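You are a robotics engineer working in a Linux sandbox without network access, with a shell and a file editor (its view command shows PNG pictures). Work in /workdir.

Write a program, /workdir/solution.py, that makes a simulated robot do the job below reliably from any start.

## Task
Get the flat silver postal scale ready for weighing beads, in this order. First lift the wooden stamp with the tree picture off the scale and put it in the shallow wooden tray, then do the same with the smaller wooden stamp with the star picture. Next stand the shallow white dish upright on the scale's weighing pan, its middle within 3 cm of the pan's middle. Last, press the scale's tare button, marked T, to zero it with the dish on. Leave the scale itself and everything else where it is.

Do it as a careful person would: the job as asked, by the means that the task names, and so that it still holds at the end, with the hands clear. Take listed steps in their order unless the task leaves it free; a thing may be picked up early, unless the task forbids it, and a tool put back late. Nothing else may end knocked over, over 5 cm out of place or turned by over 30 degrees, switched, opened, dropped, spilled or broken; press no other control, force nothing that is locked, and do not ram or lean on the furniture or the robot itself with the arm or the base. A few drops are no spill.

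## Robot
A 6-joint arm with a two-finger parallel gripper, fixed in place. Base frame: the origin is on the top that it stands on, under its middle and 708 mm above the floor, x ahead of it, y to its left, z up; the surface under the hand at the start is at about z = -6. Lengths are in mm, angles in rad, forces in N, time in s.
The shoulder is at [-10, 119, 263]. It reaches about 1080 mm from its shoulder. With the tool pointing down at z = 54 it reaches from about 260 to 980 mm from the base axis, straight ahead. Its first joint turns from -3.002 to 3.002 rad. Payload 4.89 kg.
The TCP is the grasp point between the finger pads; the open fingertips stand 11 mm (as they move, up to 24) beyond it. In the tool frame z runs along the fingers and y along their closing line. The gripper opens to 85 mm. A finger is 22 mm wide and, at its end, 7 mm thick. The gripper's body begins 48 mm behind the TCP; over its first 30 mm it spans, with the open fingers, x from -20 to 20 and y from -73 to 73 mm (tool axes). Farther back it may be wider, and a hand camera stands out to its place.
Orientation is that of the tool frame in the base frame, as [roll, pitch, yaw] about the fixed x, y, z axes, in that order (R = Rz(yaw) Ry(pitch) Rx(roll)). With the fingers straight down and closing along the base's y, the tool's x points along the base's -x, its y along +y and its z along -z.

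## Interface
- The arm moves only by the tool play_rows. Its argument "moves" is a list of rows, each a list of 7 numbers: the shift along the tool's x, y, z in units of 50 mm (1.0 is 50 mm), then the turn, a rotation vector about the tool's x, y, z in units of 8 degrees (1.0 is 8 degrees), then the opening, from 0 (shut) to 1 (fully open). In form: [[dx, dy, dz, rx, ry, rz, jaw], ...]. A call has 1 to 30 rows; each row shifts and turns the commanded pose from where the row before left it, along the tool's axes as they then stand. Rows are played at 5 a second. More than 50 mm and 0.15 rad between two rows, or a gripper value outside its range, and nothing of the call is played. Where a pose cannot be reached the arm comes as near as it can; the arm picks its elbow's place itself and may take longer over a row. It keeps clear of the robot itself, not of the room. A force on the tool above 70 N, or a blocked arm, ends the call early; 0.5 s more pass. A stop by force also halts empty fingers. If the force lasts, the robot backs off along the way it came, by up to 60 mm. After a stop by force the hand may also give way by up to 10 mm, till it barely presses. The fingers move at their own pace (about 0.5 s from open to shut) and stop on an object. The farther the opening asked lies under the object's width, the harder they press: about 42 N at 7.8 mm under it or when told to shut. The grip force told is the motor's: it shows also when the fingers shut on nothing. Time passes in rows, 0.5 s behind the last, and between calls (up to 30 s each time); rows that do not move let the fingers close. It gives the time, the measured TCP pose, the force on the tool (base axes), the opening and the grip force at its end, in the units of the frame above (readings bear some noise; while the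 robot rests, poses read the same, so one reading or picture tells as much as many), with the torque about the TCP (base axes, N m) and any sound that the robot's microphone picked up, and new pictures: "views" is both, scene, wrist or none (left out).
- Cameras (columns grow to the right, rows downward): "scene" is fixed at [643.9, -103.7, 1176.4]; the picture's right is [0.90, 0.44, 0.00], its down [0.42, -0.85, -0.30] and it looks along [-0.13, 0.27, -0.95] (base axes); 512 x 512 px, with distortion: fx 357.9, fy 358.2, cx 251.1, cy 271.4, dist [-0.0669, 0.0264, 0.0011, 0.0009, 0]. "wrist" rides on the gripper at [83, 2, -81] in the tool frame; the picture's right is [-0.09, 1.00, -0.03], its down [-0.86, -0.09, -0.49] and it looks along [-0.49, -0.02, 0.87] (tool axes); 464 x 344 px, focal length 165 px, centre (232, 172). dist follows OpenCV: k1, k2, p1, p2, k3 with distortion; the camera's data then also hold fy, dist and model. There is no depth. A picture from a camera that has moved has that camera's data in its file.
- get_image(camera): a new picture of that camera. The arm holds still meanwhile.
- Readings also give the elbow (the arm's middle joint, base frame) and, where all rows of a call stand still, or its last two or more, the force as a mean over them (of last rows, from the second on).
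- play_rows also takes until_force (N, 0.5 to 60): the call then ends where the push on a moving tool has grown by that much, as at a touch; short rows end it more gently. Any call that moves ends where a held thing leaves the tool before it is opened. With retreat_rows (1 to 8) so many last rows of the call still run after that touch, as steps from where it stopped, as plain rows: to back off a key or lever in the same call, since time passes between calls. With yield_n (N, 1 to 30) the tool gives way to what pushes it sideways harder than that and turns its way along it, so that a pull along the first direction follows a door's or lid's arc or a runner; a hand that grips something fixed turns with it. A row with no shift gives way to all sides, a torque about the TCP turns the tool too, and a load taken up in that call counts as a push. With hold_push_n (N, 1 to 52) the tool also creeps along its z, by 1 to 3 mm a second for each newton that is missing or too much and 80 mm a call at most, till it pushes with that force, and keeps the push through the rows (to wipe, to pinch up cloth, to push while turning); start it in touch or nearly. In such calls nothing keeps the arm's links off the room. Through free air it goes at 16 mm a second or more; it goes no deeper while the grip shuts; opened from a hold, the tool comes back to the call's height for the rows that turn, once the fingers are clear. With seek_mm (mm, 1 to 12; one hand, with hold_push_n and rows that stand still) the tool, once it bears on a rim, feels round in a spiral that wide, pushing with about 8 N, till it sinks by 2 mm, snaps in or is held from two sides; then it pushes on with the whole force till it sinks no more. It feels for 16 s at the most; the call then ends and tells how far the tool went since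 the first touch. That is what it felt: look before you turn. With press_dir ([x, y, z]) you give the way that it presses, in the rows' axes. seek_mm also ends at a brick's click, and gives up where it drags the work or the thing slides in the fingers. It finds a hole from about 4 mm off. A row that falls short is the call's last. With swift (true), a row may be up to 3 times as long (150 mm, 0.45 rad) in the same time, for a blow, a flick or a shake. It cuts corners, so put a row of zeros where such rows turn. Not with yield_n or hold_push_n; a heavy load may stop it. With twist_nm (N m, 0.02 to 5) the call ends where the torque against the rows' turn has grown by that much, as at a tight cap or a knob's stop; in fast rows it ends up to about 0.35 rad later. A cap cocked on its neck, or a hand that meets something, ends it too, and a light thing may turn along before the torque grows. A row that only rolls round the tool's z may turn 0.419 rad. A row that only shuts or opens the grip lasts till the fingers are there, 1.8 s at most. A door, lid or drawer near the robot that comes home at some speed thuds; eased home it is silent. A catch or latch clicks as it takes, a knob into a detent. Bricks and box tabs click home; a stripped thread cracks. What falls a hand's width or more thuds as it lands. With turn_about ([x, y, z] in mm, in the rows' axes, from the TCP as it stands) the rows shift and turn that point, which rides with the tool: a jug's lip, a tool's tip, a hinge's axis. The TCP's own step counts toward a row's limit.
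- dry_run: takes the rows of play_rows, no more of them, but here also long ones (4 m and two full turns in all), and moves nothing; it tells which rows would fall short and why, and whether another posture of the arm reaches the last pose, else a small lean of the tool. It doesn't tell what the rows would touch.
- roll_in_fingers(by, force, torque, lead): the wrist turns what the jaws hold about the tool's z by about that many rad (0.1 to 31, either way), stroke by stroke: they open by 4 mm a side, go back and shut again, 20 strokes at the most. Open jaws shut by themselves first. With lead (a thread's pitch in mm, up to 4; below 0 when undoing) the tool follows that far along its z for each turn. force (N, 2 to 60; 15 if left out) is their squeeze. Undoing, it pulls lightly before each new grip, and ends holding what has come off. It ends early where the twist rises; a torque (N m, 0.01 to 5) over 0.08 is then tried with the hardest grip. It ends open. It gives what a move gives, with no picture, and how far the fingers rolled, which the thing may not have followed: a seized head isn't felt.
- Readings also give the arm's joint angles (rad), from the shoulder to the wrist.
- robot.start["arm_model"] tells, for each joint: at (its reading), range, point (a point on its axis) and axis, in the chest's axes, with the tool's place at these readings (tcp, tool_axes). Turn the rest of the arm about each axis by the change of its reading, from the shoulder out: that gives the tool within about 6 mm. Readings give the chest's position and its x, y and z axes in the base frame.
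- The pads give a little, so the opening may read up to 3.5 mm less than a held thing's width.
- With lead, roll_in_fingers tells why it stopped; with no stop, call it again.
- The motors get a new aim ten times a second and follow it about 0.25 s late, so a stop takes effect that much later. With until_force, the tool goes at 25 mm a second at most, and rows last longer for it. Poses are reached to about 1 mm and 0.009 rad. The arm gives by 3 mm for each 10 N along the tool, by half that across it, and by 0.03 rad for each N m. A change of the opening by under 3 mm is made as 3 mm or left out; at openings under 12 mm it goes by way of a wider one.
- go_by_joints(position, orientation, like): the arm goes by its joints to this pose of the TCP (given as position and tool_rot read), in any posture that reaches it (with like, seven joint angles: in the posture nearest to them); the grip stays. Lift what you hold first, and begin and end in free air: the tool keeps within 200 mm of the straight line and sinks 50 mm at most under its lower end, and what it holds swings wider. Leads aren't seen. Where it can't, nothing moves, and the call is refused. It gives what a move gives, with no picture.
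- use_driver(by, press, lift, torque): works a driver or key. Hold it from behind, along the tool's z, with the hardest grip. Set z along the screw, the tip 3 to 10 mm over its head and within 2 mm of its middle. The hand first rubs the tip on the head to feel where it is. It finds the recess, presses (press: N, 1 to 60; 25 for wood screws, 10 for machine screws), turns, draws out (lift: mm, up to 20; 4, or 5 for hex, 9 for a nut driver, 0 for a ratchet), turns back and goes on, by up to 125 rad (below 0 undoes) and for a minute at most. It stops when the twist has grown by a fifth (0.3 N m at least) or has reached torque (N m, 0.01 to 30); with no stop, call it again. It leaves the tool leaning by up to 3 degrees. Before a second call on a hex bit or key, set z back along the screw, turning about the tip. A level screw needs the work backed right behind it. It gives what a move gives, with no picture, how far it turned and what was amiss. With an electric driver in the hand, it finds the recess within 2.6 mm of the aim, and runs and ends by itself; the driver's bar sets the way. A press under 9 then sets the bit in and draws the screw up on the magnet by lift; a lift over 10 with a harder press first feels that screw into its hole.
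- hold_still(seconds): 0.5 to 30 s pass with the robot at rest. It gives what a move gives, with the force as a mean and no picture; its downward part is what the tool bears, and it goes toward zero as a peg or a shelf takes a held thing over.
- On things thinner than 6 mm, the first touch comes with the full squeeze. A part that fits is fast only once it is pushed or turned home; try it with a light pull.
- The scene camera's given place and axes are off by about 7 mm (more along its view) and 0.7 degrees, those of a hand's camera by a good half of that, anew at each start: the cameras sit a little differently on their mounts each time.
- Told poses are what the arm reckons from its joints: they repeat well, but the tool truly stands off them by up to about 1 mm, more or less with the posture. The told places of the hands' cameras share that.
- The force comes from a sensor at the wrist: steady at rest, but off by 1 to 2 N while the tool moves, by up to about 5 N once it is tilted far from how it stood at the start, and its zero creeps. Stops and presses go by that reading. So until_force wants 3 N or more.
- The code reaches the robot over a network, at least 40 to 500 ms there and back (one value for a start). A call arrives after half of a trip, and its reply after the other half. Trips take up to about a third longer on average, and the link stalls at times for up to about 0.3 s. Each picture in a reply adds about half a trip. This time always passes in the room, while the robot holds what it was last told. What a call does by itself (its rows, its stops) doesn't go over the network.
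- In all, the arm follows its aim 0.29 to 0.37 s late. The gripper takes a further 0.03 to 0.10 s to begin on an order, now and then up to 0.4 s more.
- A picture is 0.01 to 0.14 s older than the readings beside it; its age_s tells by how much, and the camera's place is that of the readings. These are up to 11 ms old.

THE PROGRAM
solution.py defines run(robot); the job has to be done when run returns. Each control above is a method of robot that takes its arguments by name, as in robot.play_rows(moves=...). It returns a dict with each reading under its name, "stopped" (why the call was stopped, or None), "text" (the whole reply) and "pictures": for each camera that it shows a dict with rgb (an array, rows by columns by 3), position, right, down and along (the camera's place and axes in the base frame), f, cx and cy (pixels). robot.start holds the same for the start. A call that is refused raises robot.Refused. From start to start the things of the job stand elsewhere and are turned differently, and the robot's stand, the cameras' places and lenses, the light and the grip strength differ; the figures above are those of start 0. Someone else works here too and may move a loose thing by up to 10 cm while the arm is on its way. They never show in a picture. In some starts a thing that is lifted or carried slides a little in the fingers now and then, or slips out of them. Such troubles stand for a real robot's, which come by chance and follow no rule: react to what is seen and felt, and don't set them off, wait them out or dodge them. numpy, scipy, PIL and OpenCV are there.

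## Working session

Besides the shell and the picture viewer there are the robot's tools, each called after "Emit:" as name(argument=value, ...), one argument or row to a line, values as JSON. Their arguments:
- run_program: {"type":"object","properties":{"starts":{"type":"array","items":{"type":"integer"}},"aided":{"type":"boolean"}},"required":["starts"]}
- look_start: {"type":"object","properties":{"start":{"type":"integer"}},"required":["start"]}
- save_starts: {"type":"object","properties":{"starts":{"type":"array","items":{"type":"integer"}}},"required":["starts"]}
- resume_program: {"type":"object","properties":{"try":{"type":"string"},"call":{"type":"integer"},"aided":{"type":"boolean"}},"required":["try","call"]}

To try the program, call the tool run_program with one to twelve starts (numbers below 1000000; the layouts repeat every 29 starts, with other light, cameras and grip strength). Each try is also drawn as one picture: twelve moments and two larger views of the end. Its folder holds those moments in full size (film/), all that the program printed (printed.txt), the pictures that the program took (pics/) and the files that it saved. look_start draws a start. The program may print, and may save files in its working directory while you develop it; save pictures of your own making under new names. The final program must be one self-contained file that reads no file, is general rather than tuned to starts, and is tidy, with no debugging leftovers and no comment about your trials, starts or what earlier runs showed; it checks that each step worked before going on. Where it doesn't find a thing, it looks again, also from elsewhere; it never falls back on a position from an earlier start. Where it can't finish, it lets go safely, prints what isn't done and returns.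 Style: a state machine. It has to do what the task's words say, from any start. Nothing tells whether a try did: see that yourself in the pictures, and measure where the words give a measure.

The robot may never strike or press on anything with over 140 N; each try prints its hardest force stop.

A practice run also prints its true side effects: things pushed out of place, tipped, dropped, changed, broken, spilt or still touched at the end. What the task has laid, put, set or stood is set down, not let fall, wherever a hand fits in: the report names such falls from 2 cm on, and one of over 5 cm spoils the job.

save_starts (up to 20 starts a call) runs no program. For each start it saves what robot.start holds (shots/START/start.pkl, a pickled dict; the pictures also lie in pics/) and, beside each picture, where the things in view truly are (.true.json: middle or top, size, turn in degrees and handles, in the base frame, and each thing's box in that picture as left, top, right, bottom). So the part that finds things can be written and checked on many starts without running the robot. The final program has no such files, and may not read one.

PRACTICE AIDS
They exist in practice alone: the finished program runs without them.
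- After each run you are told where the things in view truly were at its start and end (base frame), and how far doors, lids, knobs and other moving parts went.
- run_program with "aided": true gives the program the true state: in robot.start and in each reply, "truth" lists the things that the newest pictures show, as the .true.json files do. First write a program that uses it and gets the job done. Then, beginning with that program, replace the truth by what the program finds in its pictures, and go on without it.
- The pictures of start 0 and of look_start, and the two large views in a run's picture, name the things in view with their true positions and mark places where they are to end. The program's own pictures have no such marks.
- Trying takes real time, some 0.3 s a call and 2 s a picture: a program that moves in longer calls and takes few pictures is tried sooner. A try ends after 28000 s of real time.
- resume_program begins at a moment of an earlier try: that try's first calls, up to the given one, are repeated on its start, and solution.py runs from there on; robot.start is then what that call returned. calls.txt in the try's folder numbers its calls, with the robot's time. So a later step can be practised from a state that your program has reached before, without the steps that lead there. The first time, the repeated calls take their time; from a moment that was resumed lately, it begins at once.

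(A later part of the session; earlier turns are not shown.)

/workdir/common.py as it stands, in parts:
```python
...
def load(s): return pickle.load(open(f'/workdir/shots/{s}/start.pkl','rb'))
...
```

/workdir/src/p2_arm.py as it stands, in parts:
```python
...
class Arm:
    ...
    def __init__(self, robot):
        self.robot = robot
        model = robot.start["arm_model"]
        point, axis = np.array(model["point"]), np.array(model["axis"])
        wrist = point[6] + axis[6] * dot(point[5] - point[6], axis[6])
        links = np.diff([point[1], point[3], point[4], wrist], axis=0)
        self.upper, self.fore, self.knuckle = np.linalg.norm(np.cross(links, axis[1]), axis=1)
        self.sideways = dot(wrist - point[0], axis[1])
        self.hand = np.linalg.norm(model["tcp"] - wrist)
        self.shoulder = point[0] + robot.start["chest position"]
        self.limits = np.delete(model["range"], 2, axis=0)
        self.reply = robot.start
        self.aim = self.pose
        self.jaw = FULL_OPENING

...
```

Emit:
run_program(
  starts=[1014],
)

```text
start 1014: the program ran to its end; ended at 177 s after 103 calls; force stops 0; side effects: none; picture: runs/036_start1014/film.png
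truly, at the start (base frame, mm): tree stamp middle [500.0, -260.0, 24.0], turned 40.0 degrees; wooden stamp tray top [1067.0, -23.0, 2.0], turned -24.0 degrees; star stamp middle [414.0, -351.0, 24.0], turned -67.0 degrees; bead dish middle [238.0, -241.0, 11.0], turned 30.0 degrees; postal scale pan top [495.0, -325.0, 13.0], turned -36.0 degrees; postal scale tare button middle [479.0, -433.0, 14.0], slid to -0.0 (shut 0.0, open 2.0); brown chipboard tag middle [692.0, -200.0, -3.0], turned 14.0 degrees; joy stamp middle [614.0, 7.0, 13.0], turned -103.0 degrees; postal scale middle [485.0, -339.0, 5.0], turned -36.0 degrees; red ink pad lid middle [768.0, -74.0, 10.0], turned -47.0 degrees; red ink pad middle [768.0, -74.0, 4.0], turned -47.0 degrees; humbug stamp middle [601.0, 55.0, 11.0], turned -153.0 degrees; cream chipboard tag middle [789.0, -271.0, -3.0], turned -65.0 degrees; gingerbread stamp middle [661.0, 108.0, 36.0], turned -141.0 degrees; holly stamp middle [648.0, 108.0, 13.0], turned -101.0 degrees; small cellophane bag middle [696.0, 109.0, 12.0]
truly, at the end (base frame, mm): tree stamp middle [1098.0, -55.0, 13.0], turned 7.0 degrees; wooden stamp tray top [1067.0, -23.0, 2.0], turned -24.0 degrees; star stamp middle [1018.0, -30.0, 13.0], turned -83.0 degrees; bead dish middle [494.0, -328.0, 28.0], turned 63.0 degrees; postal scale pan top [495.0, -325.0, 13.0], turned -36.0 degrees; postal scale tare button middle [479.0, -433.0, 14.0], slid to -0.0 (shut 0.0, open 2.0); postal scale middle [485.0, -339.0, 5.0], turned -36.0 degrees; brown chipboard tag middle [692.0, -200.0, -3.0], turned 14.0 degrees; ink mixing tile middle [819.0, -450.0, 0.0], turned -60.0 degrees; cream chipboard tag middle [789.0, -271.0, -3.0], turned -65.0 degrees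; red ink pad lid middle [768.0, -74.0, 10.0], turned -47.0 degrees
truly, parts that move: postal scale tare button slides from 0 (shut) to 2 (open) mm: -0 at the start, -0 to 1.9 on the way, -0 at the end; mailing box front flap turns from 0 (shut) to 116 (open) degrees: 116 at the start, 116 to 116 on the way, 116 at the end; mailing box right flap turns from 0 (shut) to 106 (open) degrees: 106 at the start, 106 to 106 on the way, 106 at the end; video light switch turns from -12 (shut) to 12 (open) degrees: 12 at the start, 12 to 12 on the way, 12 at the end; small spray bottle trigger turns from 0 (shut) to 20 (open) degrees: -0 at the start, -0 to -0 on the way, -0 at the end
The stamps are in the tray, the dish is on the pan and the scale reads zero.
```

View /workdir/runs/036_start1014/film.png

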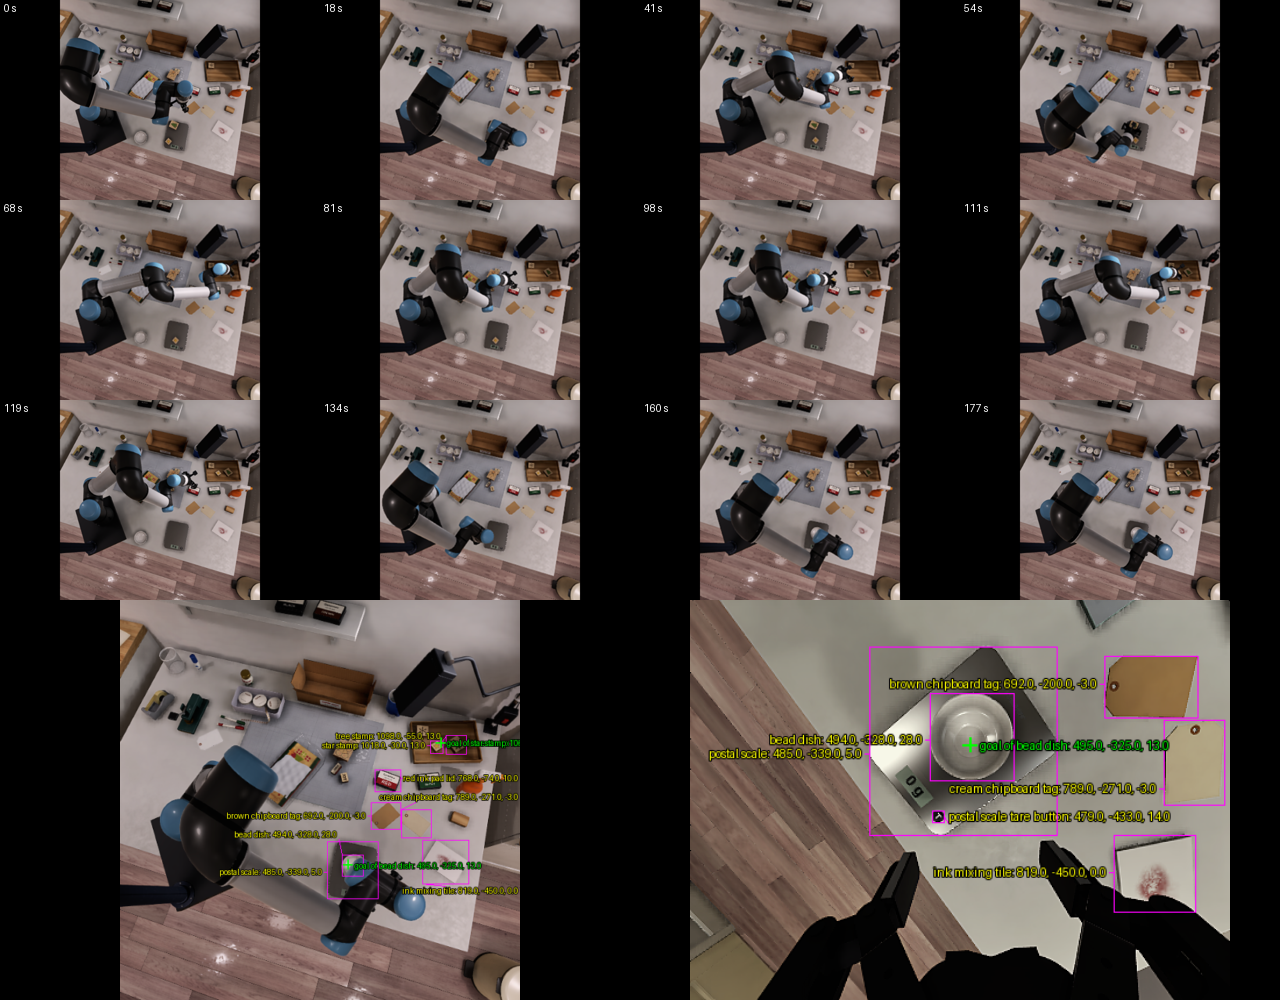

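```bash
cd /workdir && cp solution.py v/clean_036.py && ls runs/036_start1014 runs/036_start1014/pics | head -90 | tr '\n' ' '; tail -12 runs/036_start1014/calls.txt | cut -c1-260
```

```text
runs/036_start1014: calls.txt film film.png pics printed.txt solution.py  runs/036_start1014/pics: 000_scene.json 000_scene.png 000_wrist.json 000_wrist.png 004_wrist.json 004_wrist.png 008_wrist.json 008_wrist.png 011_wrist.json 011_wrist.png 015_wrist.json 015_wrist.png 019_wrist.json 019_wrist.png 022_wrist.json 022_wrist.png 026_wrist.json 026_wrist.png 031_wrist.json 031_wrist.png 035_wrist.json 035_wrist.png 040_wrist.json 040_wrist.png 042_wrist.json 042_wrist.png 045_wrist.json 045_wrist.png 051_wrist.json 051_wrist.png 056_wrist.json 056_wrist.png 060_wrist.json 060_wrist.png 066_wrist.json 066_wrist.png 068_wrist.json 068_wrist.png 071_wrist.json 071_wrist.png 077_wrist.json 077_wrist.png 081_scene.json 081_scene.png 084_wrist.json 084_wrist.png 088_wrist.json 088_wrist.png 091_wrist.json 091_wrist.png 095_wrist.json 095_wrist.png 103_wrist.json 103_wrist.png 110_wrist.json 110_wrist.png 114_wrist.json 114_wrist.png 126_wrist.json 126_wrist.png 92 160.0 s get_image
93 161.6 s dry_run
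94 163.2 s play_rows
95 165.0 s play_rows
96 166.8 s play_rows
97 168.7 s play_rows
98 170.5 s play_rows
99 172.1 s play_rows
100 174.3 s hold_still
101 174.5 s dry_run
102 176.1 s play_rows
103 176.3 s get_image
```

Emit:
run_program(
  starts=[1015,1016,1017,1018,1019,1020,1021,1022,1023,1024,1025,1026],
)

```text
start 1015: the program ran to its end; ended at 172 s after 104 calls; force stops 0; side effects: none; picture: runs/037_start1015/film.png
truly, at the start (base frame, mm): tree stamp middle [736.0, 57.0, 22.0], turned 93.0 degrees; wooden stamp tray top [921.0, 600.0, 0.0], turned 99.0 degrees; star stamp middle [728.0, -7.0, 22.0], turned 166.0 degrees; bead dish middle [338.0, -65.0, 9.0], turned 92.0 degrees; postal scale pan top [712.0, 14.0, 11.0], turned -9.0 degrees; large cellophane bag middle [392.0, 314.0, 12.0]; white wrapping paper middle [369.0, 301.0, 14.0]; paper gift bag middle [372.0, 313.0, 7.0]; glass craft board middle [417.0, 432.0, -3.0], turned -1.0 degrees; humbug stamp middle [559.0, 379.0, 9.0], turned -113.0 degrees; gingerbread stamp middle [571.0, 457.0, 33.0], turned -101.0 degrees; holly stamp middle [561.0, 450.0, 11.0], turned -61.0 degrees; joy stamp middle [599.0, 350.0, 11.0], turned -63.0 degrees; small cellophane bag middle [597.0, 480.0, 9.0]; mailing box front flap middle [459.0, 645.0, 88.0], turned to 116.0 degrees (shut 0.0, open 116.0); bauble stamp middle [598.0, 508.0, 11.0], turned -9.0 degrees
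truly, at the end (base frame, mm): tree stamp middle [894.0, 625.0, 11.0], turned 46.0 degrees; wooden stamp tray top [921.0, 600.0, 0.0], turned 99.0 degrees; star stamp middle [947.0, 551.0, 11.0], turned 131.0 degrees; bead dish middle [711.0, 11.0, 25.0], turned 128.0 degrees; postal scale pan top [712.0, 14.0, 11.0], turned -9.0 degrees; postal scale tare button middle [747.0, -89.0, 12.0], slid to -0.0 (shut 0.0, open 2.0); postal scale middle [710.0, -3.0, 3.0], turned -9.0 degrees; brown chipboard tag middle [796.0, 246.0, -5.0], turned -42.0 degrees; cream chipboard tag middle [918.0, 243.0, -5.0], turned -49.0 degrees; ink mixing tile middle [1070.0, 134.0, -3.0], turned 8.0 degrees
truly, parts that move: mailing box front flap turns from 0 (shut) to 116 (open) degrees: 116 at the start, 116 to 116 on the way, 116 at the end; postal scale tare button slides from 0 (shut) to 2 (open) mm: -0 at the start, -0 to 1.8 on the way, -0 at the end; mailing box right flap turns from 0 (shut) to 106 (open) degrees: 106 at the start, 106 to 106 on the way, 106 at the end; video light switch turns from -12 (shut) to 12 (open) degrees: 12 at the start, 12 to 12 on the way, 12 at the end
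The stamps are in the tray, the dish is on the pan and the scale reads zero.

start 1016: the program ran to its end; ended at 196 s after 106 calls; force stops 0; side effects: none; picture: runs/037_start1016/film.png
truly, at the start (base frame, mm): tree stamp middle [449.0, -450.0, 27.0], turned 40.0 degrees; wooden stamp tray top [1108.0, -139.0, 2.0], turned -58.0 degrees; star stamp middle [537.0, -470.0, 27.0], turned 86.0 degrees; bead dish middle [188.0, -250.0, 12.0], turned -54.0 degrees; postal scale pan top [513.0, -442.0, 15.0], turned -39.0 degrees; postal scale middle [502.0, -457.0, 5.0], turned -39.0 degrees
truly, at the end (base frame, mm): tree stamp middle [1092.0, -165.0, 14.0], turned 1.0 degrees; wooden stamp tray top [1108.0, -139.0, 2.0], turned -58.0 degrees; star stamp middle [1046.0, -83.0, 14.0], turned 98.0 degrees; bead dish middle [512.0, -444.0, 31.0], turned -10.0 degrees; postal scale pan top [513.0, -442.0, 15.0], turned -39.0 degrees; postal scale tare button middle [491.0, -561.0, 16.0], slid to -0.0 (shut 0.0, open 2.0); postal scale middle [502.0, -457.0, 5.0], turned -39.0 degrees; brown chipboard tag middle [721.0, -324.0, -3.0], turned 8.0 degrees; cream chipboard tag middle [813.0, -393.0, -3.0], turned -108.0 degrees; ink mixing tile middle [908.0, -634.0, 0.0], turned -78.0 degrees; red ink pad lid middle [804.0, -240.0, 11.0], turned -44.0 degrees; red ink pad middle [804.0, -240.0, 4.0], turned -44.0 degrees
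truly, parts that move: postal scale tare button slides from 0 (shut) to 2 (open) mm: -0 at the start, -0 to 2.1 on the way, -0 at the end; mailing box right flap turns from 0 (shut) to 106 (open) degrees: 106 at the start, 106 to 106 on the way, 106 at the end
The stamps are in the tray, the dish is on the pan and the scale reads zero.

start 1017: the program ran to its end; ended at 169 s after 105 calls; force stops 0; side effects: none; picture: runs/037_start1017/film.png
truly, at the start (base frame, mm): tree stamp middle [446.0, -408.0, 27.0], turned -20.0 degrees; wooden stamp tray top [1103.0, -112.0, 3.0], turned 36.0 degrees; star stamp middle [561.0, -393.0, 27.0], turned 132.0 degrees; bead dish middle [294.0, -353.0, 13.0], turned 59.0 degrees; postal scale pan top [493.0, -415.0, 15.0], turned -57.0 degrees; postal scale tare button middle [435.0, -521.0, 16.0], slid to -0.0 (shut 0.0, open 2.0); large cellophane bag middle [465.0, 71.0, 17.0]; white wrapping paper middle [436.0, 78.0, 18.0]; joy stamp middle [659.0, -60.0, 15.0], turned -107.0 degrees; paper gift bag middle [448.0, 85.0, 10.0]; humbug stamp middle [648.0, -5.0, 13.0], turned -157.0 degrees; postal scale middle [478.0, -425.0, 6.0], turned -57.0 degrees; gingerbread stamp middle [719.0, 47.0, 40.0], turned -145.0 degrees; holly stamp middle [705.0, 49.0, 15.0], turned -105.0 degrees; glass craft board middle [576.0, 146.0, 0.0], turned -45.0 degrees; brown chipboard tag middle [696.0, -305.0, -3.0], turned -26.0 degrees
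truly, at the end (base frame, mm): tree stamp middle [1100.0, -85.0, 15.0], turned 5.0 degrees; wooden stamp tray top [1103.0, -112.0, 3.0], turned 36.0 degrees; star stamp middle [1082.0, -175.0, 15.0], turned 90.0 degrees; bead dish middle [492.0, -417.0, 31.0], turned 77.0 degrees; postal scale pan top [493.0, -415.0, 15.0], turned -57.0 degrees; postal scale tare button middle [435.0, -521.0, 16.0], slid to -0.0 (shut 0.0, open 2.0); postal scale middle [478.0, -425.0, 6.0], turned -57.0 degrees; brown chipboard tag middle [696.0, -305.0, -3.0], turned -26.0 degrees; ink mixing tile middle [820.0, -574.0, 0.0], turned -69.0 degrees; cream chipboard tag middle [824.0, -364.0, -3.0], turned -74.0 degrees
truly, parts that move: postal scale tare button slides from 0 (shut) to 2 (open) mm: -0 at the start, -0 to 2.1 on the way, -0 at the end; video light switch turns from -12 (shut) to 12 (open) degrees: 12 at the start, 12 to 12 on the way, 12 at the end; mailing box right flap turns from 0 (shut) to 106 (open) degrees: 106 at the start, 106 to 106 on the way, 106 at the end
The stamps are in the tray, the dish is on the pan and the scale reads zero.

start 1018: the program ran to its end; ended at 159 s after 104 calls; force stops 0; side effects: none; picture: runs/037_start1018/film.png
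truly, at the start (base frame, mm): tree stamp middle [536.0, -258.0, 22.0], turned -49.0 degrees; wooden stamp tray top [977.0, 56.0, 0.0], turned -134.0 degrees; star stamp middle [490.0, -359.0, 22.0], turned -76.0 degrees; bead dish middle [301.0, -227.0, 9.0], turned -24.0 degrees; postal scale pan top [490.0, -299.0, 11.0], turned -45.0 degrees; postal scale tare button middle [457.0, -403.0, 12.0], slid to -0.0 (shut 0.0, open 2.0); postal scale middle [478.0, -311.0, 2.0], turned -45.0 degrees
truly, at the end (base frame, mm): tree stamp middle [987.0, 86.0, 11.0], turned -76.0 degrees; wooden stamp tray top [977.0, 56.0, 0.0], turned -134.0 degrees; star stamp middle [925.0, 17.0, 11.0], turned -81.0 degrees; bead dish middle [488.0, -300.0, 25.0], turned -8.0 degrees; postal scale pan top [490.0, -299.0, 11.0], turned -45.0 degrees; postal scale tare button middle [457.0, -403.0, 12.0], slid to -0.0 (shut 0.0, open 2.0); postal scale middle [478.0, -311.0, 2.0], turned -45.0 degrees; brown chipboard tag middle [675.0, -173.0, -5.0], turned -59.0 degrees; ink mixing tile middle [813.0, -364.0, -3.0], turned -73.0 degrees; cream chipboard tag middle [783.0, -199.0, -5.0], turned -78.0 degrees; red ink pad lid middle [760.0, -88.0, 8.0], turned -55.0 degrees; joy stamp middle [602.0, 16.0, 11.0], turned -102.0 degrees
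truly, parts that move: postal scale tare button slides from 0 (shut) to 2 (open) mm: -0 at the start, -0 to 1.9 on the way, -0 at the end; mailing box right flap turns from 0 (shut) to 106 (open) degrees: 106 at the start, 106 to 106 on the way, 106 at the end; video light switch turns from -12 (shut) to 12 (open) degrees: 12 at the start, 12 to 12 on the way, 12 at the end; mailing box front flap turns from 0 (shut) to 116 (open) degrees: 116 at the start, 116 to 116 on the way, 116 at the end
The stamps are in the tray, the dish is on the pan and the scale reads zero.

start 1019: the program ran to its end; ended at 161 s after 103 calls; force stops 0; side effects: none; picture: runs/037_start1019/film.png
truly, at the start (base frame, mm): tree stamp middle [553.0, -1.0, 26.0], turned -51.0 degrees; wooden stamp tray top [753.0, 752.0, 0.0], turned -82.0 degrees; star stamp middle [655.0, 18.0, 26.0], turned 59.0 degrees; bead dish middle [343.0, -54.0, 10.0], turned -157.0 degrees; postal scale pan top [574.0, 60.0, 13.0], turned 23.0 degrees; postal scale tare button middle [671.0, -19.0, 14.0], slid to -0.0 (shut 0.0, open 2.0); postal scale middle [581.0, 42.0, 3.0], turned 23.0 degrees; brown chipboard tag middle [612.0, 365.0, -5.0], turned -27.0 degrees; joy stamp middle [400.0, 426.0, 13.0], turned -58.0 degrees; humbug stamp middle [350.0, 455.0, 10.0], turned -108.0 degrees; cream chipboard tag middle [748.0, 320.0, -5.0], turned -39.0 degrees; red ink pad lid middle [589.0, 486.0, 9.0], turned -2.0 degrees; red ink pad middle [589.0, 486.0, 2.0], turned -2.0 degrees
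truly, at the end (base frame, mm): tree stamp middle [783.0, 752.0, 13.0], turned -34.0 degrees; wooden stamp tray top [753.0, 752.0, 0.0], turned -82.0 degrees; star stamp middle [737.0, 680.0, 13.0], turned 54.0 degrees; bead dish middle [575.0, 59.0, 30.0], turned -124.0 degrees; postal scale pan top [574.0, 60.0, 13.0], turned 23.0 degrees; postal scale tare button middle [671.0, -19.0, 14.0], slid to -0.0 (shut 0.0, open 2.0); postal scale middle [581.0, 42.0, 3.0], turned 23.0 degrees; ink mixing tile middle [894.0, 207.0, -2.0], turned -17.0 degrees; cream chipboard tag middle [748.0, 320.0, -5.0], turned -39.0 degrees; brown chipboard tag middle [612.0, 365.0, -5.0], turned -27.0 degrees
truly, parts that move: postal scale tare button slides from 0 (shut) to 2 (open) mm: -0 at the start, -0 to 2.1 on the way, -0 at the end; video light switch turns from -12 (shut) to 12 (open) degrees: 12 at the start, 12 to 12 on the way, 12 at the end; mailing box right flap turns from 0 (shut) to 106 (open) degrees: 106 at the start, 106 to 106 on the way, 106 at the end
The stamps are in the tray, the dish is on the pan and the scale reads zero.

start 1020: the program ran to its end; ended at 196 s after 105 calls; force stops 0; side effects: none; picture: runs/037_start1020/film.png
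truly, at the start (base frame, mm): tree stamp middle [558.0, -371.0, 28.0], turned -145.0 degrees; wooden stamp tray top [1019.0, -70.0, 5.0], turned 50.0 degrees; star stamp middle [450.0, -407.0, 28.0], turned 3.0 degrees; bead dish middle [257.0, -197.0, 15.0], turned 158.0 degrees; postal scale pan top [482.0, -372.0, 17.0], turned -52.0 degrees; postal scale tare button middle [437.0, -472.0, 18.0], slid to -0.0 (shut 0.0, open 2.0); postal scale middle [469.0, -382.0, 8.0], turned -52.0 degrees
truly, at the end (base frame, mm): tree stamp middle [1058.0, -15.0, 17.0], turned -172.0 degrees; wooden stamp tray top [1019.0, -70.0, 5.0], turned 50.0 degrees; star stamp middle [1003.0, -97.0, 17.0], turned 3.0 degrees; bead dish middle [479.0, -372.0, 31.0], turned -172.0 degrees; postal scale pan top [482.0, -372.0, 17.0], turned -52.0 degrees; postal scale tare button middle [437.0, -472.0, 18.0], slid to -0.0 (shut 0.0, open 2.0); postal scale middle [469.0, -382.0, 8.0], turned -52.0 degrees; brown chipboard tag middle [665.0, -253.0, 0.0], turned -73.0 degrees; cream chipboard tag middle [761.0, -372.0, 0.0], turned -26.0 degrees; ink mixing tile middle [783.0, -525.0, 3.0], turned -14.0 degrees; red ink pad lid middle [764.0, -148.0, 13.0], turned -51.0 degrees; red ink pad middle [764.0, -148.0, 7.0], turned -51.0 degrees; joy stamp middle [615.0, -56.0, 17.0], turned -107.0 degrees; felt wiping block middle [905.0, -374.0, 12.0], turned 13.0 degrees
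truly, parts that move: postal scale tare button slides from 0 (shut) to 2 (open) mm: -0 at the start, -0 to 1.8 on the way, -0 at the end; mailing box right flap turns from 0 (shut) to 106 (open) degrees: 106 at the start, 106 to 106 on the way, 106 at the end; video light switch turns from -12 (shut) to 12 (open) degrees: 12 at the start, 12 to 12 on the way, 12 at the end
The stamps are in the tray, the dish is on the pan and the scale reads zero.

start 1021: the program ran to its end; ended at 188 s after 109 calls; force stops 0; side effects: none; picture: runs/037_start1021/film.png
truly, at the start (base frame, mm): tree stamp middle [406.0, -321.0, 24.0], turned -60.0 degrees; wooden stamp tray top [1039.0, -21.0, 2.0], turned -40.0 degrees; star stamp middle [422.0, -417.0, 24.0], turned 176.0 degrees; bead dish middle [166.0, -285.0, 11.0], turned 126.0 degrees; postal scale pan top [428.0, -346.0, 13.0], turned -48.0 degrees; postal scale tare button middle [391.0, -450.0, 14.0], slid to -0.0 (shut 0.0, open 2.0); joy stamp middle [546.0, -9.0, 13.0], turned -104.0 degrees; humbug stamp middle [534.0, 40.0, 11.0], turned -154.0 degrees; gingerbread stamp middle [595.0, 92.0, 36.0], turned -142.0 degrees; holly stamp middle [583.0, 92.0, 13.0], turned -102.0 degrees; large cellophane bag middle [362.0, 100.0, 14.0]; white wrapping paper middle [335.0, 105.0, 16.0]; small cellophane bag middle [630.0, 92.0, 11.0]; paper gift bag middle [346.0, 113.0, 9.0]; glass craft board middle [460.0, 175.0, -1.0], turned -42.0 degrees; bauble stamp middle [650.0, 113.0, 13.0], turned -50.0 degrees
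truly, at the end (base frame, mm): tree stamp middle [1090.0, -52.0, 13.0], turned -174.0 degrees; wooden stamp tray top [1039.0, -21.0, 2.0], turned -40.0 degrees; star stamp middle [1012.0, -22.0, 13.0], turned -173.0 degrees; bead dish middle [425.0, -347.0, 28.0], turned 171.0 degrees; postal scale pan top [428.0, -346.0, 13.0], turned -48.0 degrees; postal scale tare button middle [391.0, -450.0, 14.0], slid to -0.0 (shut 0.0, open 2.0); postal scale middle [416.0, -358.0, 5.0], turned -48.0 degrees; ink mixing tile middle [686.0, -449.0, -1.0], turned -56.0 degrees; brown chipboard tag middle [626.0, -199.0, -3.0], turned -4.0 degrees; cream chipboard tag middle [741.0, -233.0, -3.0], turned -63.0 degrees; felt wiping block middle [810.0, -314.0, 8.0], turned -42.0 degrees; red ink pad lid middle [700.0, -118.0, 10.0], turned -24.0 degrees; red ink pad middle [700.0, -118.0, 4.0], turned -24.0 degrees
truly, parts that move: postal scale tare button slides from 0 (shut) to 2 (open) mm: -0 at the start, -0 to 1.9 on the way, -0 at the end; small spray bottle trigger turns from 0 (shut) to 20 (open) degrees: -0 at the start, -0 to -0 on the way, -0 at the end; mailing box right flap turns from 0 (shut) to 106 (open) degrees: 106 at the start, 106 to 106 on the way, 106 at the end; video light switch turns from -12 (shut) to 12 (open) degrees: 12 at the start, 12 to 12 on the way, 12 at the end; bottom left small parts cabinet drawer slides from 0 (shut) to 117 (open) mm: 0 at the start, 0 to 0 on the way, 0 at the end
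The stamps are in the tray, the dish is on the pan and the scale reads zero.

start 1022: the program ran to its end; ended at 178 s after 108 calls; force stops 0; side effects: none; picture: runs/037_start1022/film.png
truly, at the start (base frame, mm): tree stamp middle [577.0, -336.0, 31.0], turned 173.0 degrees; wooden stamp tray top [1197.0, -7.0, 6.0], turned -40.0 degrees; star stamp middle [562.0, -461.0, 31.0], turned -165.0 degrees; bead dish middle [286.0, -159.0, 16.0], turned 121.0 degrees; postal scale pan top [546.0, -377.0, 18.0], turned -36.0 degrees; postal scale tare button middle [530.0, -497.0, 20.0], slid to -0.0 (shut 0.0, open 2.0); gingerbread stamp middle [715.0, 108.0, 43.0], turned -139.0 degrees; humbug stamp middle [650.0, 48.0, 16.0], turned -151.0 degrees; holly stamp middle [702.0, 108.0, 19.0], turned -99.0 degrees; joy stamp middle [666.0, -5.0, 18.0], turned -101.0 degrees; glass craft board middle [564.0, 193.0, 3.0], turned -39.0 degrees; large cellophane bag middle [460.0, 107.0, 20.0]; small cellophane bag middle [754.0, 110.0, 17.0]; paper gift bag middle [441.0, 120.0, 14.0]; white wrapping paper middle [429.0, 111.0, 21.0]; bauble stamp middle [774.0, 134.0, 19.0], turned -47.0 degrees
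truly, at the end (base frame, mm): tree stamp middle [1135.0, 23.0, 18.0], turned -176.0 degrees; wooden stamp tray top [1197.0, -7.0, 6.0], turned -40.0 degrees; star stamp middle [1074.0, 14.0, 18.0], turned -130.0 degrees; bead dish middle [546.0, -378.0, 35.0], turned 138.0 degrees; postal scale pan top [546.0, -377.0, 18.0], turned -36.0 degrees; postal scale tare button middle [530.0, -497.0, 20.0], slid to -0.0 (shut 0.0, open 2.0); postal scale middle [535.0, -392.0, 9.0], turned -36.0 degrees; brown chipboard tag middle [750.0, -218.0, 1.0], turned 13.0 degrees; ink mixing tile middle [864.0, -421.0, 3.0], turned -31.0 degrees; cream chipboard tag middle [872.0, -279.0, 1.0], turned -46.0 degrees
truly, parts that move: postal scale tare button slides from 0 (shut) to 2 (open) mm: -0 at the start, -0 to 2.1 on the way, -0 at the end; mailing box right flap turns from 0 (shut) to 106 (open) degrees: 106 at the start, 106 to 106 on the way, 106 at the end
The stamps are in the tray, the dish is on the pan and the scale reads zero.

start 1023: the program ran to its end; ended at 232 s after 142 calls; force stops 0; side effects: none; picture: runs/037_start1023/film.png
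truly, at the start (base frame, mm): tree stamp middle [324.0, -377.0, 29.0], turned -126.0 degrees; wooden stamp tray top [1024.0, -158.0, 4.0], turned -136.0 degrees; star stamp middle [390.0, -452.0, 29.0], turned 29.0 degrees; bead dish middle [183.0, -309.0, 14.0], turned 1.0 degrees; postal scale pan top [364.0, -419.0, 16.0], turned -61.0 degrees; postal scale tare button middle [297.0, -522.0, 17.0], slid to -0.0 (shut 0.0, open 2.0); postal scale middle [347.0, -428.0, 7.0], turned -61.0 degrees
truly, at the end (base frame, mm): tree stamp middle [985.0, -235.0, 16.0], turned -95.0 degrees; wooden stamp tray top [1024.0, -158.0, 4.0], turned -136.0 degrees; star stamp middle [1025.0, -131.0, 16.0], turned 1.0 degrees; bead dish middle [362.0, -419.0, 33.0], turned 28.0 degrees; postal scale pan top [364.0, -419.0, 16.0], turned -61.0 degrees; postal scale tare button middle [297.0, -522.0, 17.0], slid to -0.0 (shut 0.0, open 2.0); postal scale middle [347.0, -428.0, 7.0], turned -61.0 degrees; cream chipboard tag middle [677.0, -415.0, -2.0], turned -17.0 degrees; brown chipboard tag middle [638.0, -297.0, -2.0], turned -38.0 degrees; ink mixing tile middle [740.0, -584.0, 1.0], turned -32.0 degrees
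truly, parts that move: postal scale tare button slides from 0 (shut) to 2 (open) mm: -0 at the start, -0 to 2.1 on the way, -0 at the end; mailing box right flap turns from 0 (shut) to 106 (open) degrees: 106 at the start, 106 to 106 on the way, 106 at the end; video light switch turns from -12 (shut) to 12 (open) degrees: 12 at the start, 12 to 12 on the way, 12 at the end; mailing box front flap turns from 0 (shut) to 116 (open) degrees: 116 at the start, 116 to 116 on the way, 116 at the end; mailing box left flap turns from 0 (shut) to 112 (open) degrees: 112 at the start, 112 to 112 on the way, 112 at the end
The stamps are in the tray, the dish is on the pan and the scale reads zero.

start 1024: the program ran to its end; ended at 174 s after 105 calls; force stops 0; side effects: none; picture: runs/037_start1024/film.png
truly, at the start (base frame, mm): tree stamp middle [493.0, -384.0, 30.0], turned -91.0 degrees; wooden stamp tray top [1051.0, -32.0, 5.0], turned -136.0 degrees; star stamp middle [391.0, -424.0, 30.0], turned 94.0 degrees; bead dish middle [168.0, -285.0, 15.0], turned -121.0 degrees; postal scale pan top [429.0, -355.0, 18.0], turned -60.0 degrees; postal scale tare button middle [364.0, -461.0, 19.0], slid to -0.0 (shut 0.0, open 2.0); postal scale middle [413.0, -365.0, 8.0], turned -60.0 degrees; brown chipboard tag middle [641.0, -204.0, -1.0], turned 2.0 degrees
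truly, at the end (base frame, mm): tree stamp middle [981.0, -81.0, 18.0], turned -86.0 degrees; wooden stamp tray top [1051.0, -32.0, 5.0], turned -136.0 degrees; star stamp middle [1075.0, -49.0, 18.0], turned 97.0 degrees; bead dish middle [429.0, -357.0, 34.0], turned -73.0 degrees; postal scale pan top [429.0, -355.0, 18.0], turned -60.0 degrees; postal scale tare button middle [364.0, -461.0, 19.0], slid to -0.0 (shut 0.0, open 2.0); postal scale middle [413.0, -365.0, 8.0], turned -60.0 degrees; brown chipboard tag middle [641.0, -204.0, -1.0], turned 2.0 degrees; ink mixing tile middle [730.0, -524.0, 2.0], turned 8.0 degrees; cream chipboard tag middle [768.0, -335.0, -1.0], turned -20.0 degrees; red ink pad lid middle [729.0, -128.0, 14.0], turned -17.0 degrees
truly, parts that move: postal scale tare button slides from 0 (shut) to 2 (open) mm: -0 at the start, -0 to 2.1 on the way, -0 at the end; mailing box right flap turns from 0 (shut) to 106 (open) degrees: 106 at the start, 106 to 106 on the way, 106 at the end; video light switch turns from -12 (shut) to 12 (open) degrees: 12 at the start, 12 to 12 on the way, 12 at the end
The stamps are in the tray, the dish is on the pan and the scale reads zero.

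start 1025: the program ran to its end; ended at 167 s after 108 calls; force stops 0; side effects: none; picture: runs/037_start1025/film.png
truly, at the start (base frame, mm): tree stamp middle [558.0, -398.0, 24.0], turned 27.0 degrees; wooden stamp tray top [1159.0, -64.0, -1.0], turned 137.0 degrees; star stamp middle [524.0, -493.0, 24.0], turned 82.0 degrees; bead dish middle [240.0, -278.0, 10.0], turned -86.0 degrees; postal scale pan top [571.0, -419.0, 12.0], turned -55.0 degrees; postal scale tare button middle [515.0, -530.0, 13.0], slid to -0.0 (shut 0.0, open 2.0); white wrapping paper middle [435.0, 82.0, 15.0]; large cellophane bag middle [466.0, 78.0, 14.0]; paper gift bag middle [447.0, 91.0, 7.0]; joy stamp middle [678.0, -33.0, 12.0], turned -101.0 degrees; humbug stamp middle [661.0, 22.0, 9.0], turned -151.0 degrees; postal scale middle [555.0, -430.0, 2.0], turned -55.0 degrees; glass craft board middle [570.0, 167.0, -4.0], turned -39.0 degrees; gingerbread stamp middle [726.0, 83.0, 37.0], turned -138.0 degrees; brown chipboard tag middle [776.0, -216.0, -6.0], turned -31.0 degrees
truly, at the end (base frame, mm): tree stamp middle [1112.0, 7.0, 12.0], turned 7.0 degrees; wooden stamp tray top [1159.0, -64.0, -1.0], turned 137.0 degrees; star stamp middle [1057.0, -35.0, 12.0], turned 8.0 degrees; bead dish middle [568.0, -421.0, 28.0], turned -56.0 degrees; postal scale pan top [571.0, -419.0, 12.0], turned -55.0 degrees; postal scale tare button middle [515.0, -530.0, 13.0], slid to -0.0 (shut 0.0, open 2.0); postal scale middle [555.0, -430.0, 2.0], turned -55.0 degrees; cream chipboard tag middle [862.0, -319.0, -6.0], turned -81.0 degrees; brown chipboard tag middle [776.0, -216.0, -6.0], turned -31.0 degrees; ink mixing tile middle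 [913.0, -544.0, -3.0], turned -63.0 degrees
truly, parts that move: postal scale tare button slides from 0 (shut) to 2 (open) mm: -0 at the start, -0 to 2.1 on the way, -0 at the end; mailing box right flap turns from 0 (shut) to 106 (open) degrees: 106 at the start, 106 to 106 on the way, 106 at the end; video light switch turns from -12 (shut) to 12 (open) degrees: 12 at the start, 12 to 12 on the way, 12 at the end
The stamps are in the tray, the dish is on the pan and the scale reads zero.

start 1026: the program ran to its end; ended at 168 s after 106 calls; force stops 0; side effects: none; picture: runs/037_start1026/film.png
truly, at the start (base frame, mm): tree stamp middle [580.0, -388.0, 20.0], turned -18.0 degrees; wooden stamp tray top [1118.0, -113.0, -3.0], turned -46.0 degrees; star stamp middle [475.0, -459.0, 20.0], turned 11.0 degrees; bead dish middle [233.0, -279.0, 7.0], turned 162.0 degrees; postal scale pan top [521.0, -408.0, 9.0], turned -44.0 degrees; postal scale tare button middle [490.0, -515.0, 10.0], slid to -0.0 (shut 0.0, open 2.0); humbug stamp middle [650.0, -46.0, 6.0], turned -155.0 degrees; joy stamp middle [661.0, -96.0, 9.0], turned -105.0 degrees; gingerbread stamp middle [713.0, 4.0, 32.0], turned -143.0 degrees; holly stamp middle [700.0, 5.0, 9.0], turned -103.0 degrees; small cellophane bag middle [748.0, 4.0, 7.0]; large cellophane bag middle [479.0, 19.0, 10.0]; white wrapping paper middle [452.0, 25.0, 12.0]; glass craft board middle [580.0, 91.0, -5.0], turned -43.0 degrees; paper gift bag middle [463.0, 32.0, 4.0]; bauble stamp middle [768.0, 24.0, 9.0], turned -51.0 degrees
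truly, at the end (base frame, mm): tree stamp middle [1100.0, -133.0, 9.0], turned -90.0 degrees; wooden stamp tray top [1118.0, -113.0, -3.0], turned -46.0 degrees; star stamp middle [1029.0, -82.0, 9.0], turned 56.0 degrees; bead dish middle [522.0, -410.0, 24.0], turned -173.0 degrees; postal scale pan top [521.0, -409.0, 9.0], turned -44.0 degrees; postal scale tare button middle [490.0, -516.0, 10.0], slid to -0.0 (shut 0.0, open 2.0); postal scale middle [509.0, -421.0, 0.0], turned -44.0 degrees; brown chipboard tag middle [708.0, -299.0, -8.0], turned -74.0 degrees; ink mixing tile middle [863.0, -510.0, -5.0], turned -39.0 degrees; cream chipboard tag middle [859.0, -390.0, -8.0], turned -22.0 degrees; joy stamp middle [661.0, -96.0, 9.0], turned -105.0 degrees; red ink pad lid middle [813.0, -185.0, 5.0], turned -49.0 degrees; red ink pad middle [813.0, -185.0, -1.0], turned -49.0 degrees
truly, parts that move: postal scale tare button slides from 0 (shut) to 2 (open) mm: -0 at the start, -0 to 1.7 on the way, -0 at the end; mailing box right flap turns from 0 (shut) to 106 (open) degrees: 106 at the start, 106 to 106 on the way, 106 at the end; video light switch turns from -12 (shut) to 12 (open) degrees: 12 at the start, 12 to 12 on the way, 12 at the end
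The stamps are in the tray, the dish is on the pan and the scale reads zero.
```

```bash
cd /workdir && cat > t_end.py <<'E'
import sys,glob,cv2,numpy as np
ims=[]
for d in sorted(glob.glob('runs/'+sys.argv[1])):
    ws=sorted(glob.glob(d+'/pics/*_wrist.png')); sc=sorted(glob.glob(d+'/pics/*_scene.png'))
    last=cv2.imread(ws[-1]); h,w=last.shape[:2]
    a=cv2.resize(last[10:250,w//2-130:w//2+130],(260,240))
    # last picture taken over the tray: before the scene picture of FIND_DISH
    import json
    far=[f for f in ws if np.hypot(*json.load(open(f[:-4]+'.json')).get('position',json.load(open(f[:-4]+'.json')).get('pos',[0,0,0]))[:2])>880]
    t=cv2.imread(far[-1]) if far else last*0
    b=cv2.resize(t[60:330,20:w-20],(377,240))
    im=np.hstack([b,a]); cv2.putText(im,d.split('start')[1],(4,20),0,0.7,(0,0,255),2); ims.append(im)
while len(ims)%3: ims.append(ims[0]*0)
cv2.imwrite('v/a.png',np.vstack([np.hstack(ims[i:i+3]) for i in range(0,len(ims),3)]))
E
python t_end.py '037*'; cat runs/037_start1023/pics/000_wrist.json | head -c 400
```

```text
{"position": [102.3, -523.9, 314.9], "right": [0.0259, 0.999, 0.0359], "down": [0.8968, -0.0391, 0.4407], "along": [0.4417, 0.0208, -0.8969], "f": 146.2, "cx": 232.0, "cy": 172.0, "age_s": 0.02}
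```

View /workdir/v/a.png

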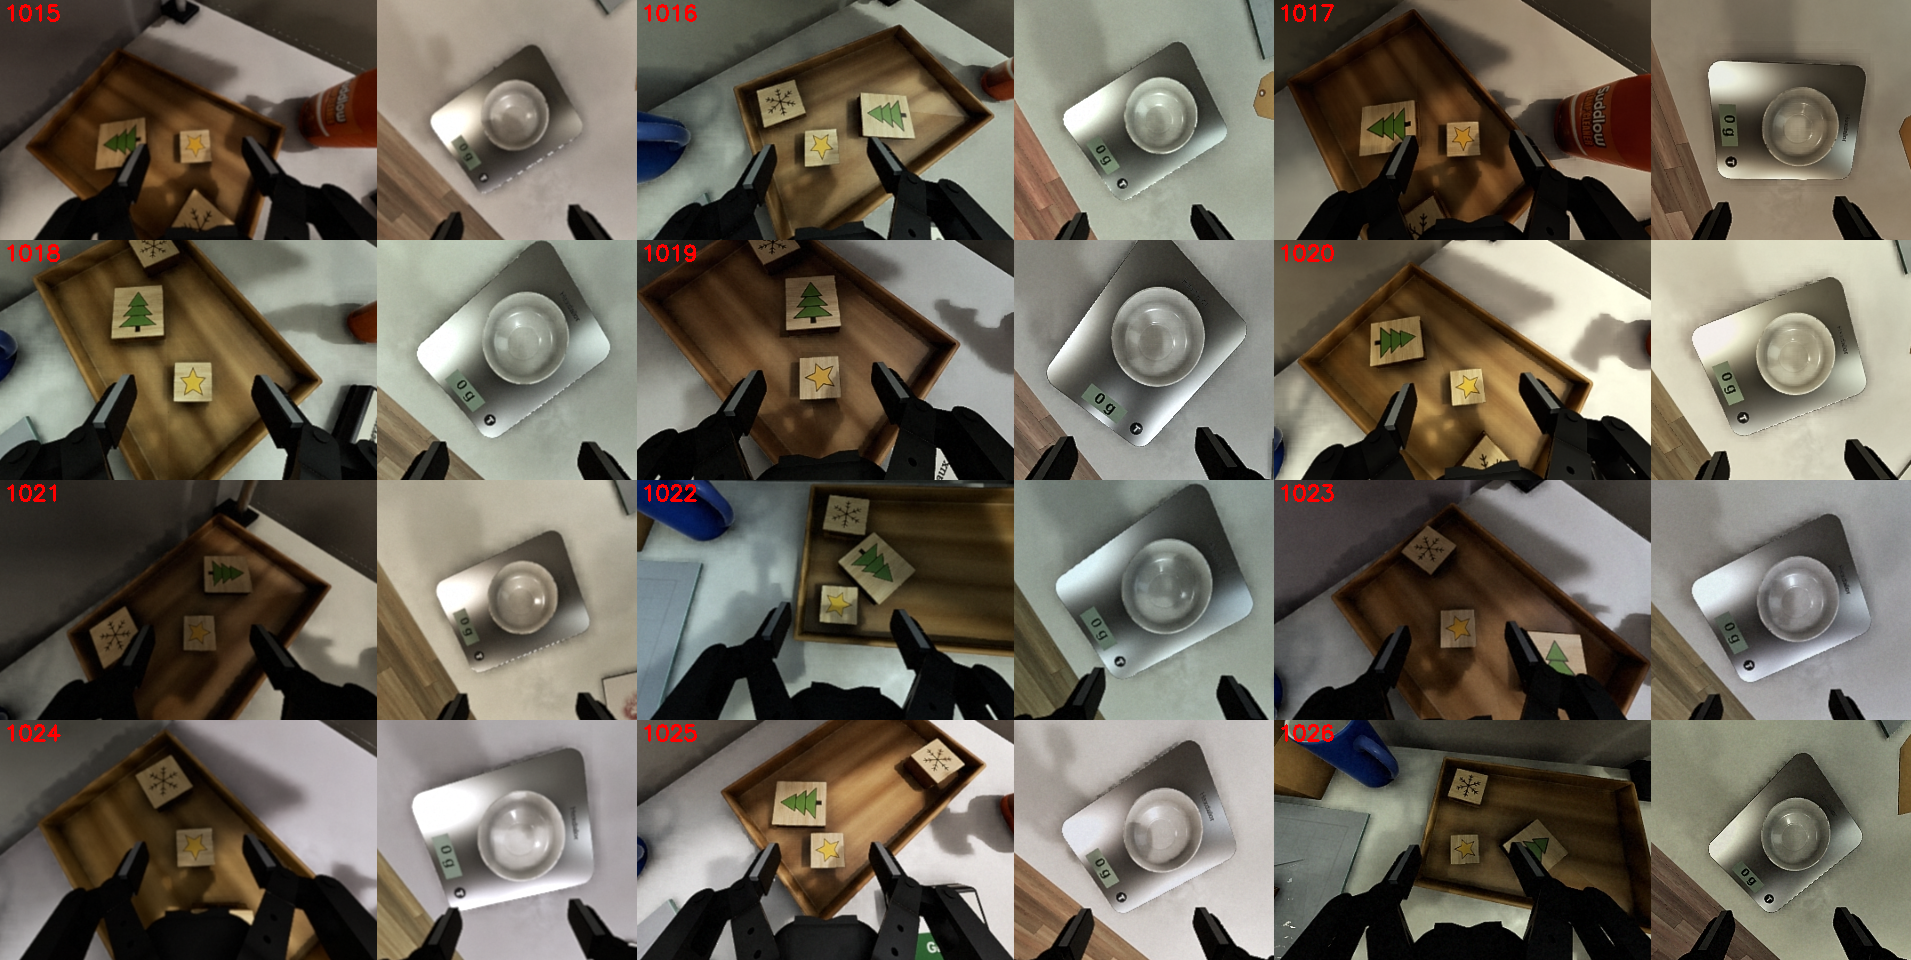

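```bash
cd /workdir && cat > t_seq.py <<'E'
import sys,glob,cv2,numpy as np,os
fs=sorted(glob.glob('runs/'+sys.argv[1]+'/pics/*_wrist.png'))
a,b=(int(sys.argv[2]),int(sys.argv[3])) if len(sys.argv)>3 else (0,999)
ims=[]
for f in fs[a:b]:
    im=cv2.resize(cv2.imread(f),(232,172),interpolation=cv2.INTER_AREA); cv2.putText(im,os.path.basename(f)[:3],(4,16),0,0.55,(0,0,255),2); ims.append(im)
n=8
while len(ims)%n: ims.append(ims[0]*0)
cv2.imwrite('v/a.png',np.vstack([np.hstack(ims[i:i+n]) for i in range(0,len(ims),n)]))
E
python t_seq.py 037_start1023
```

```text
(no output)
```

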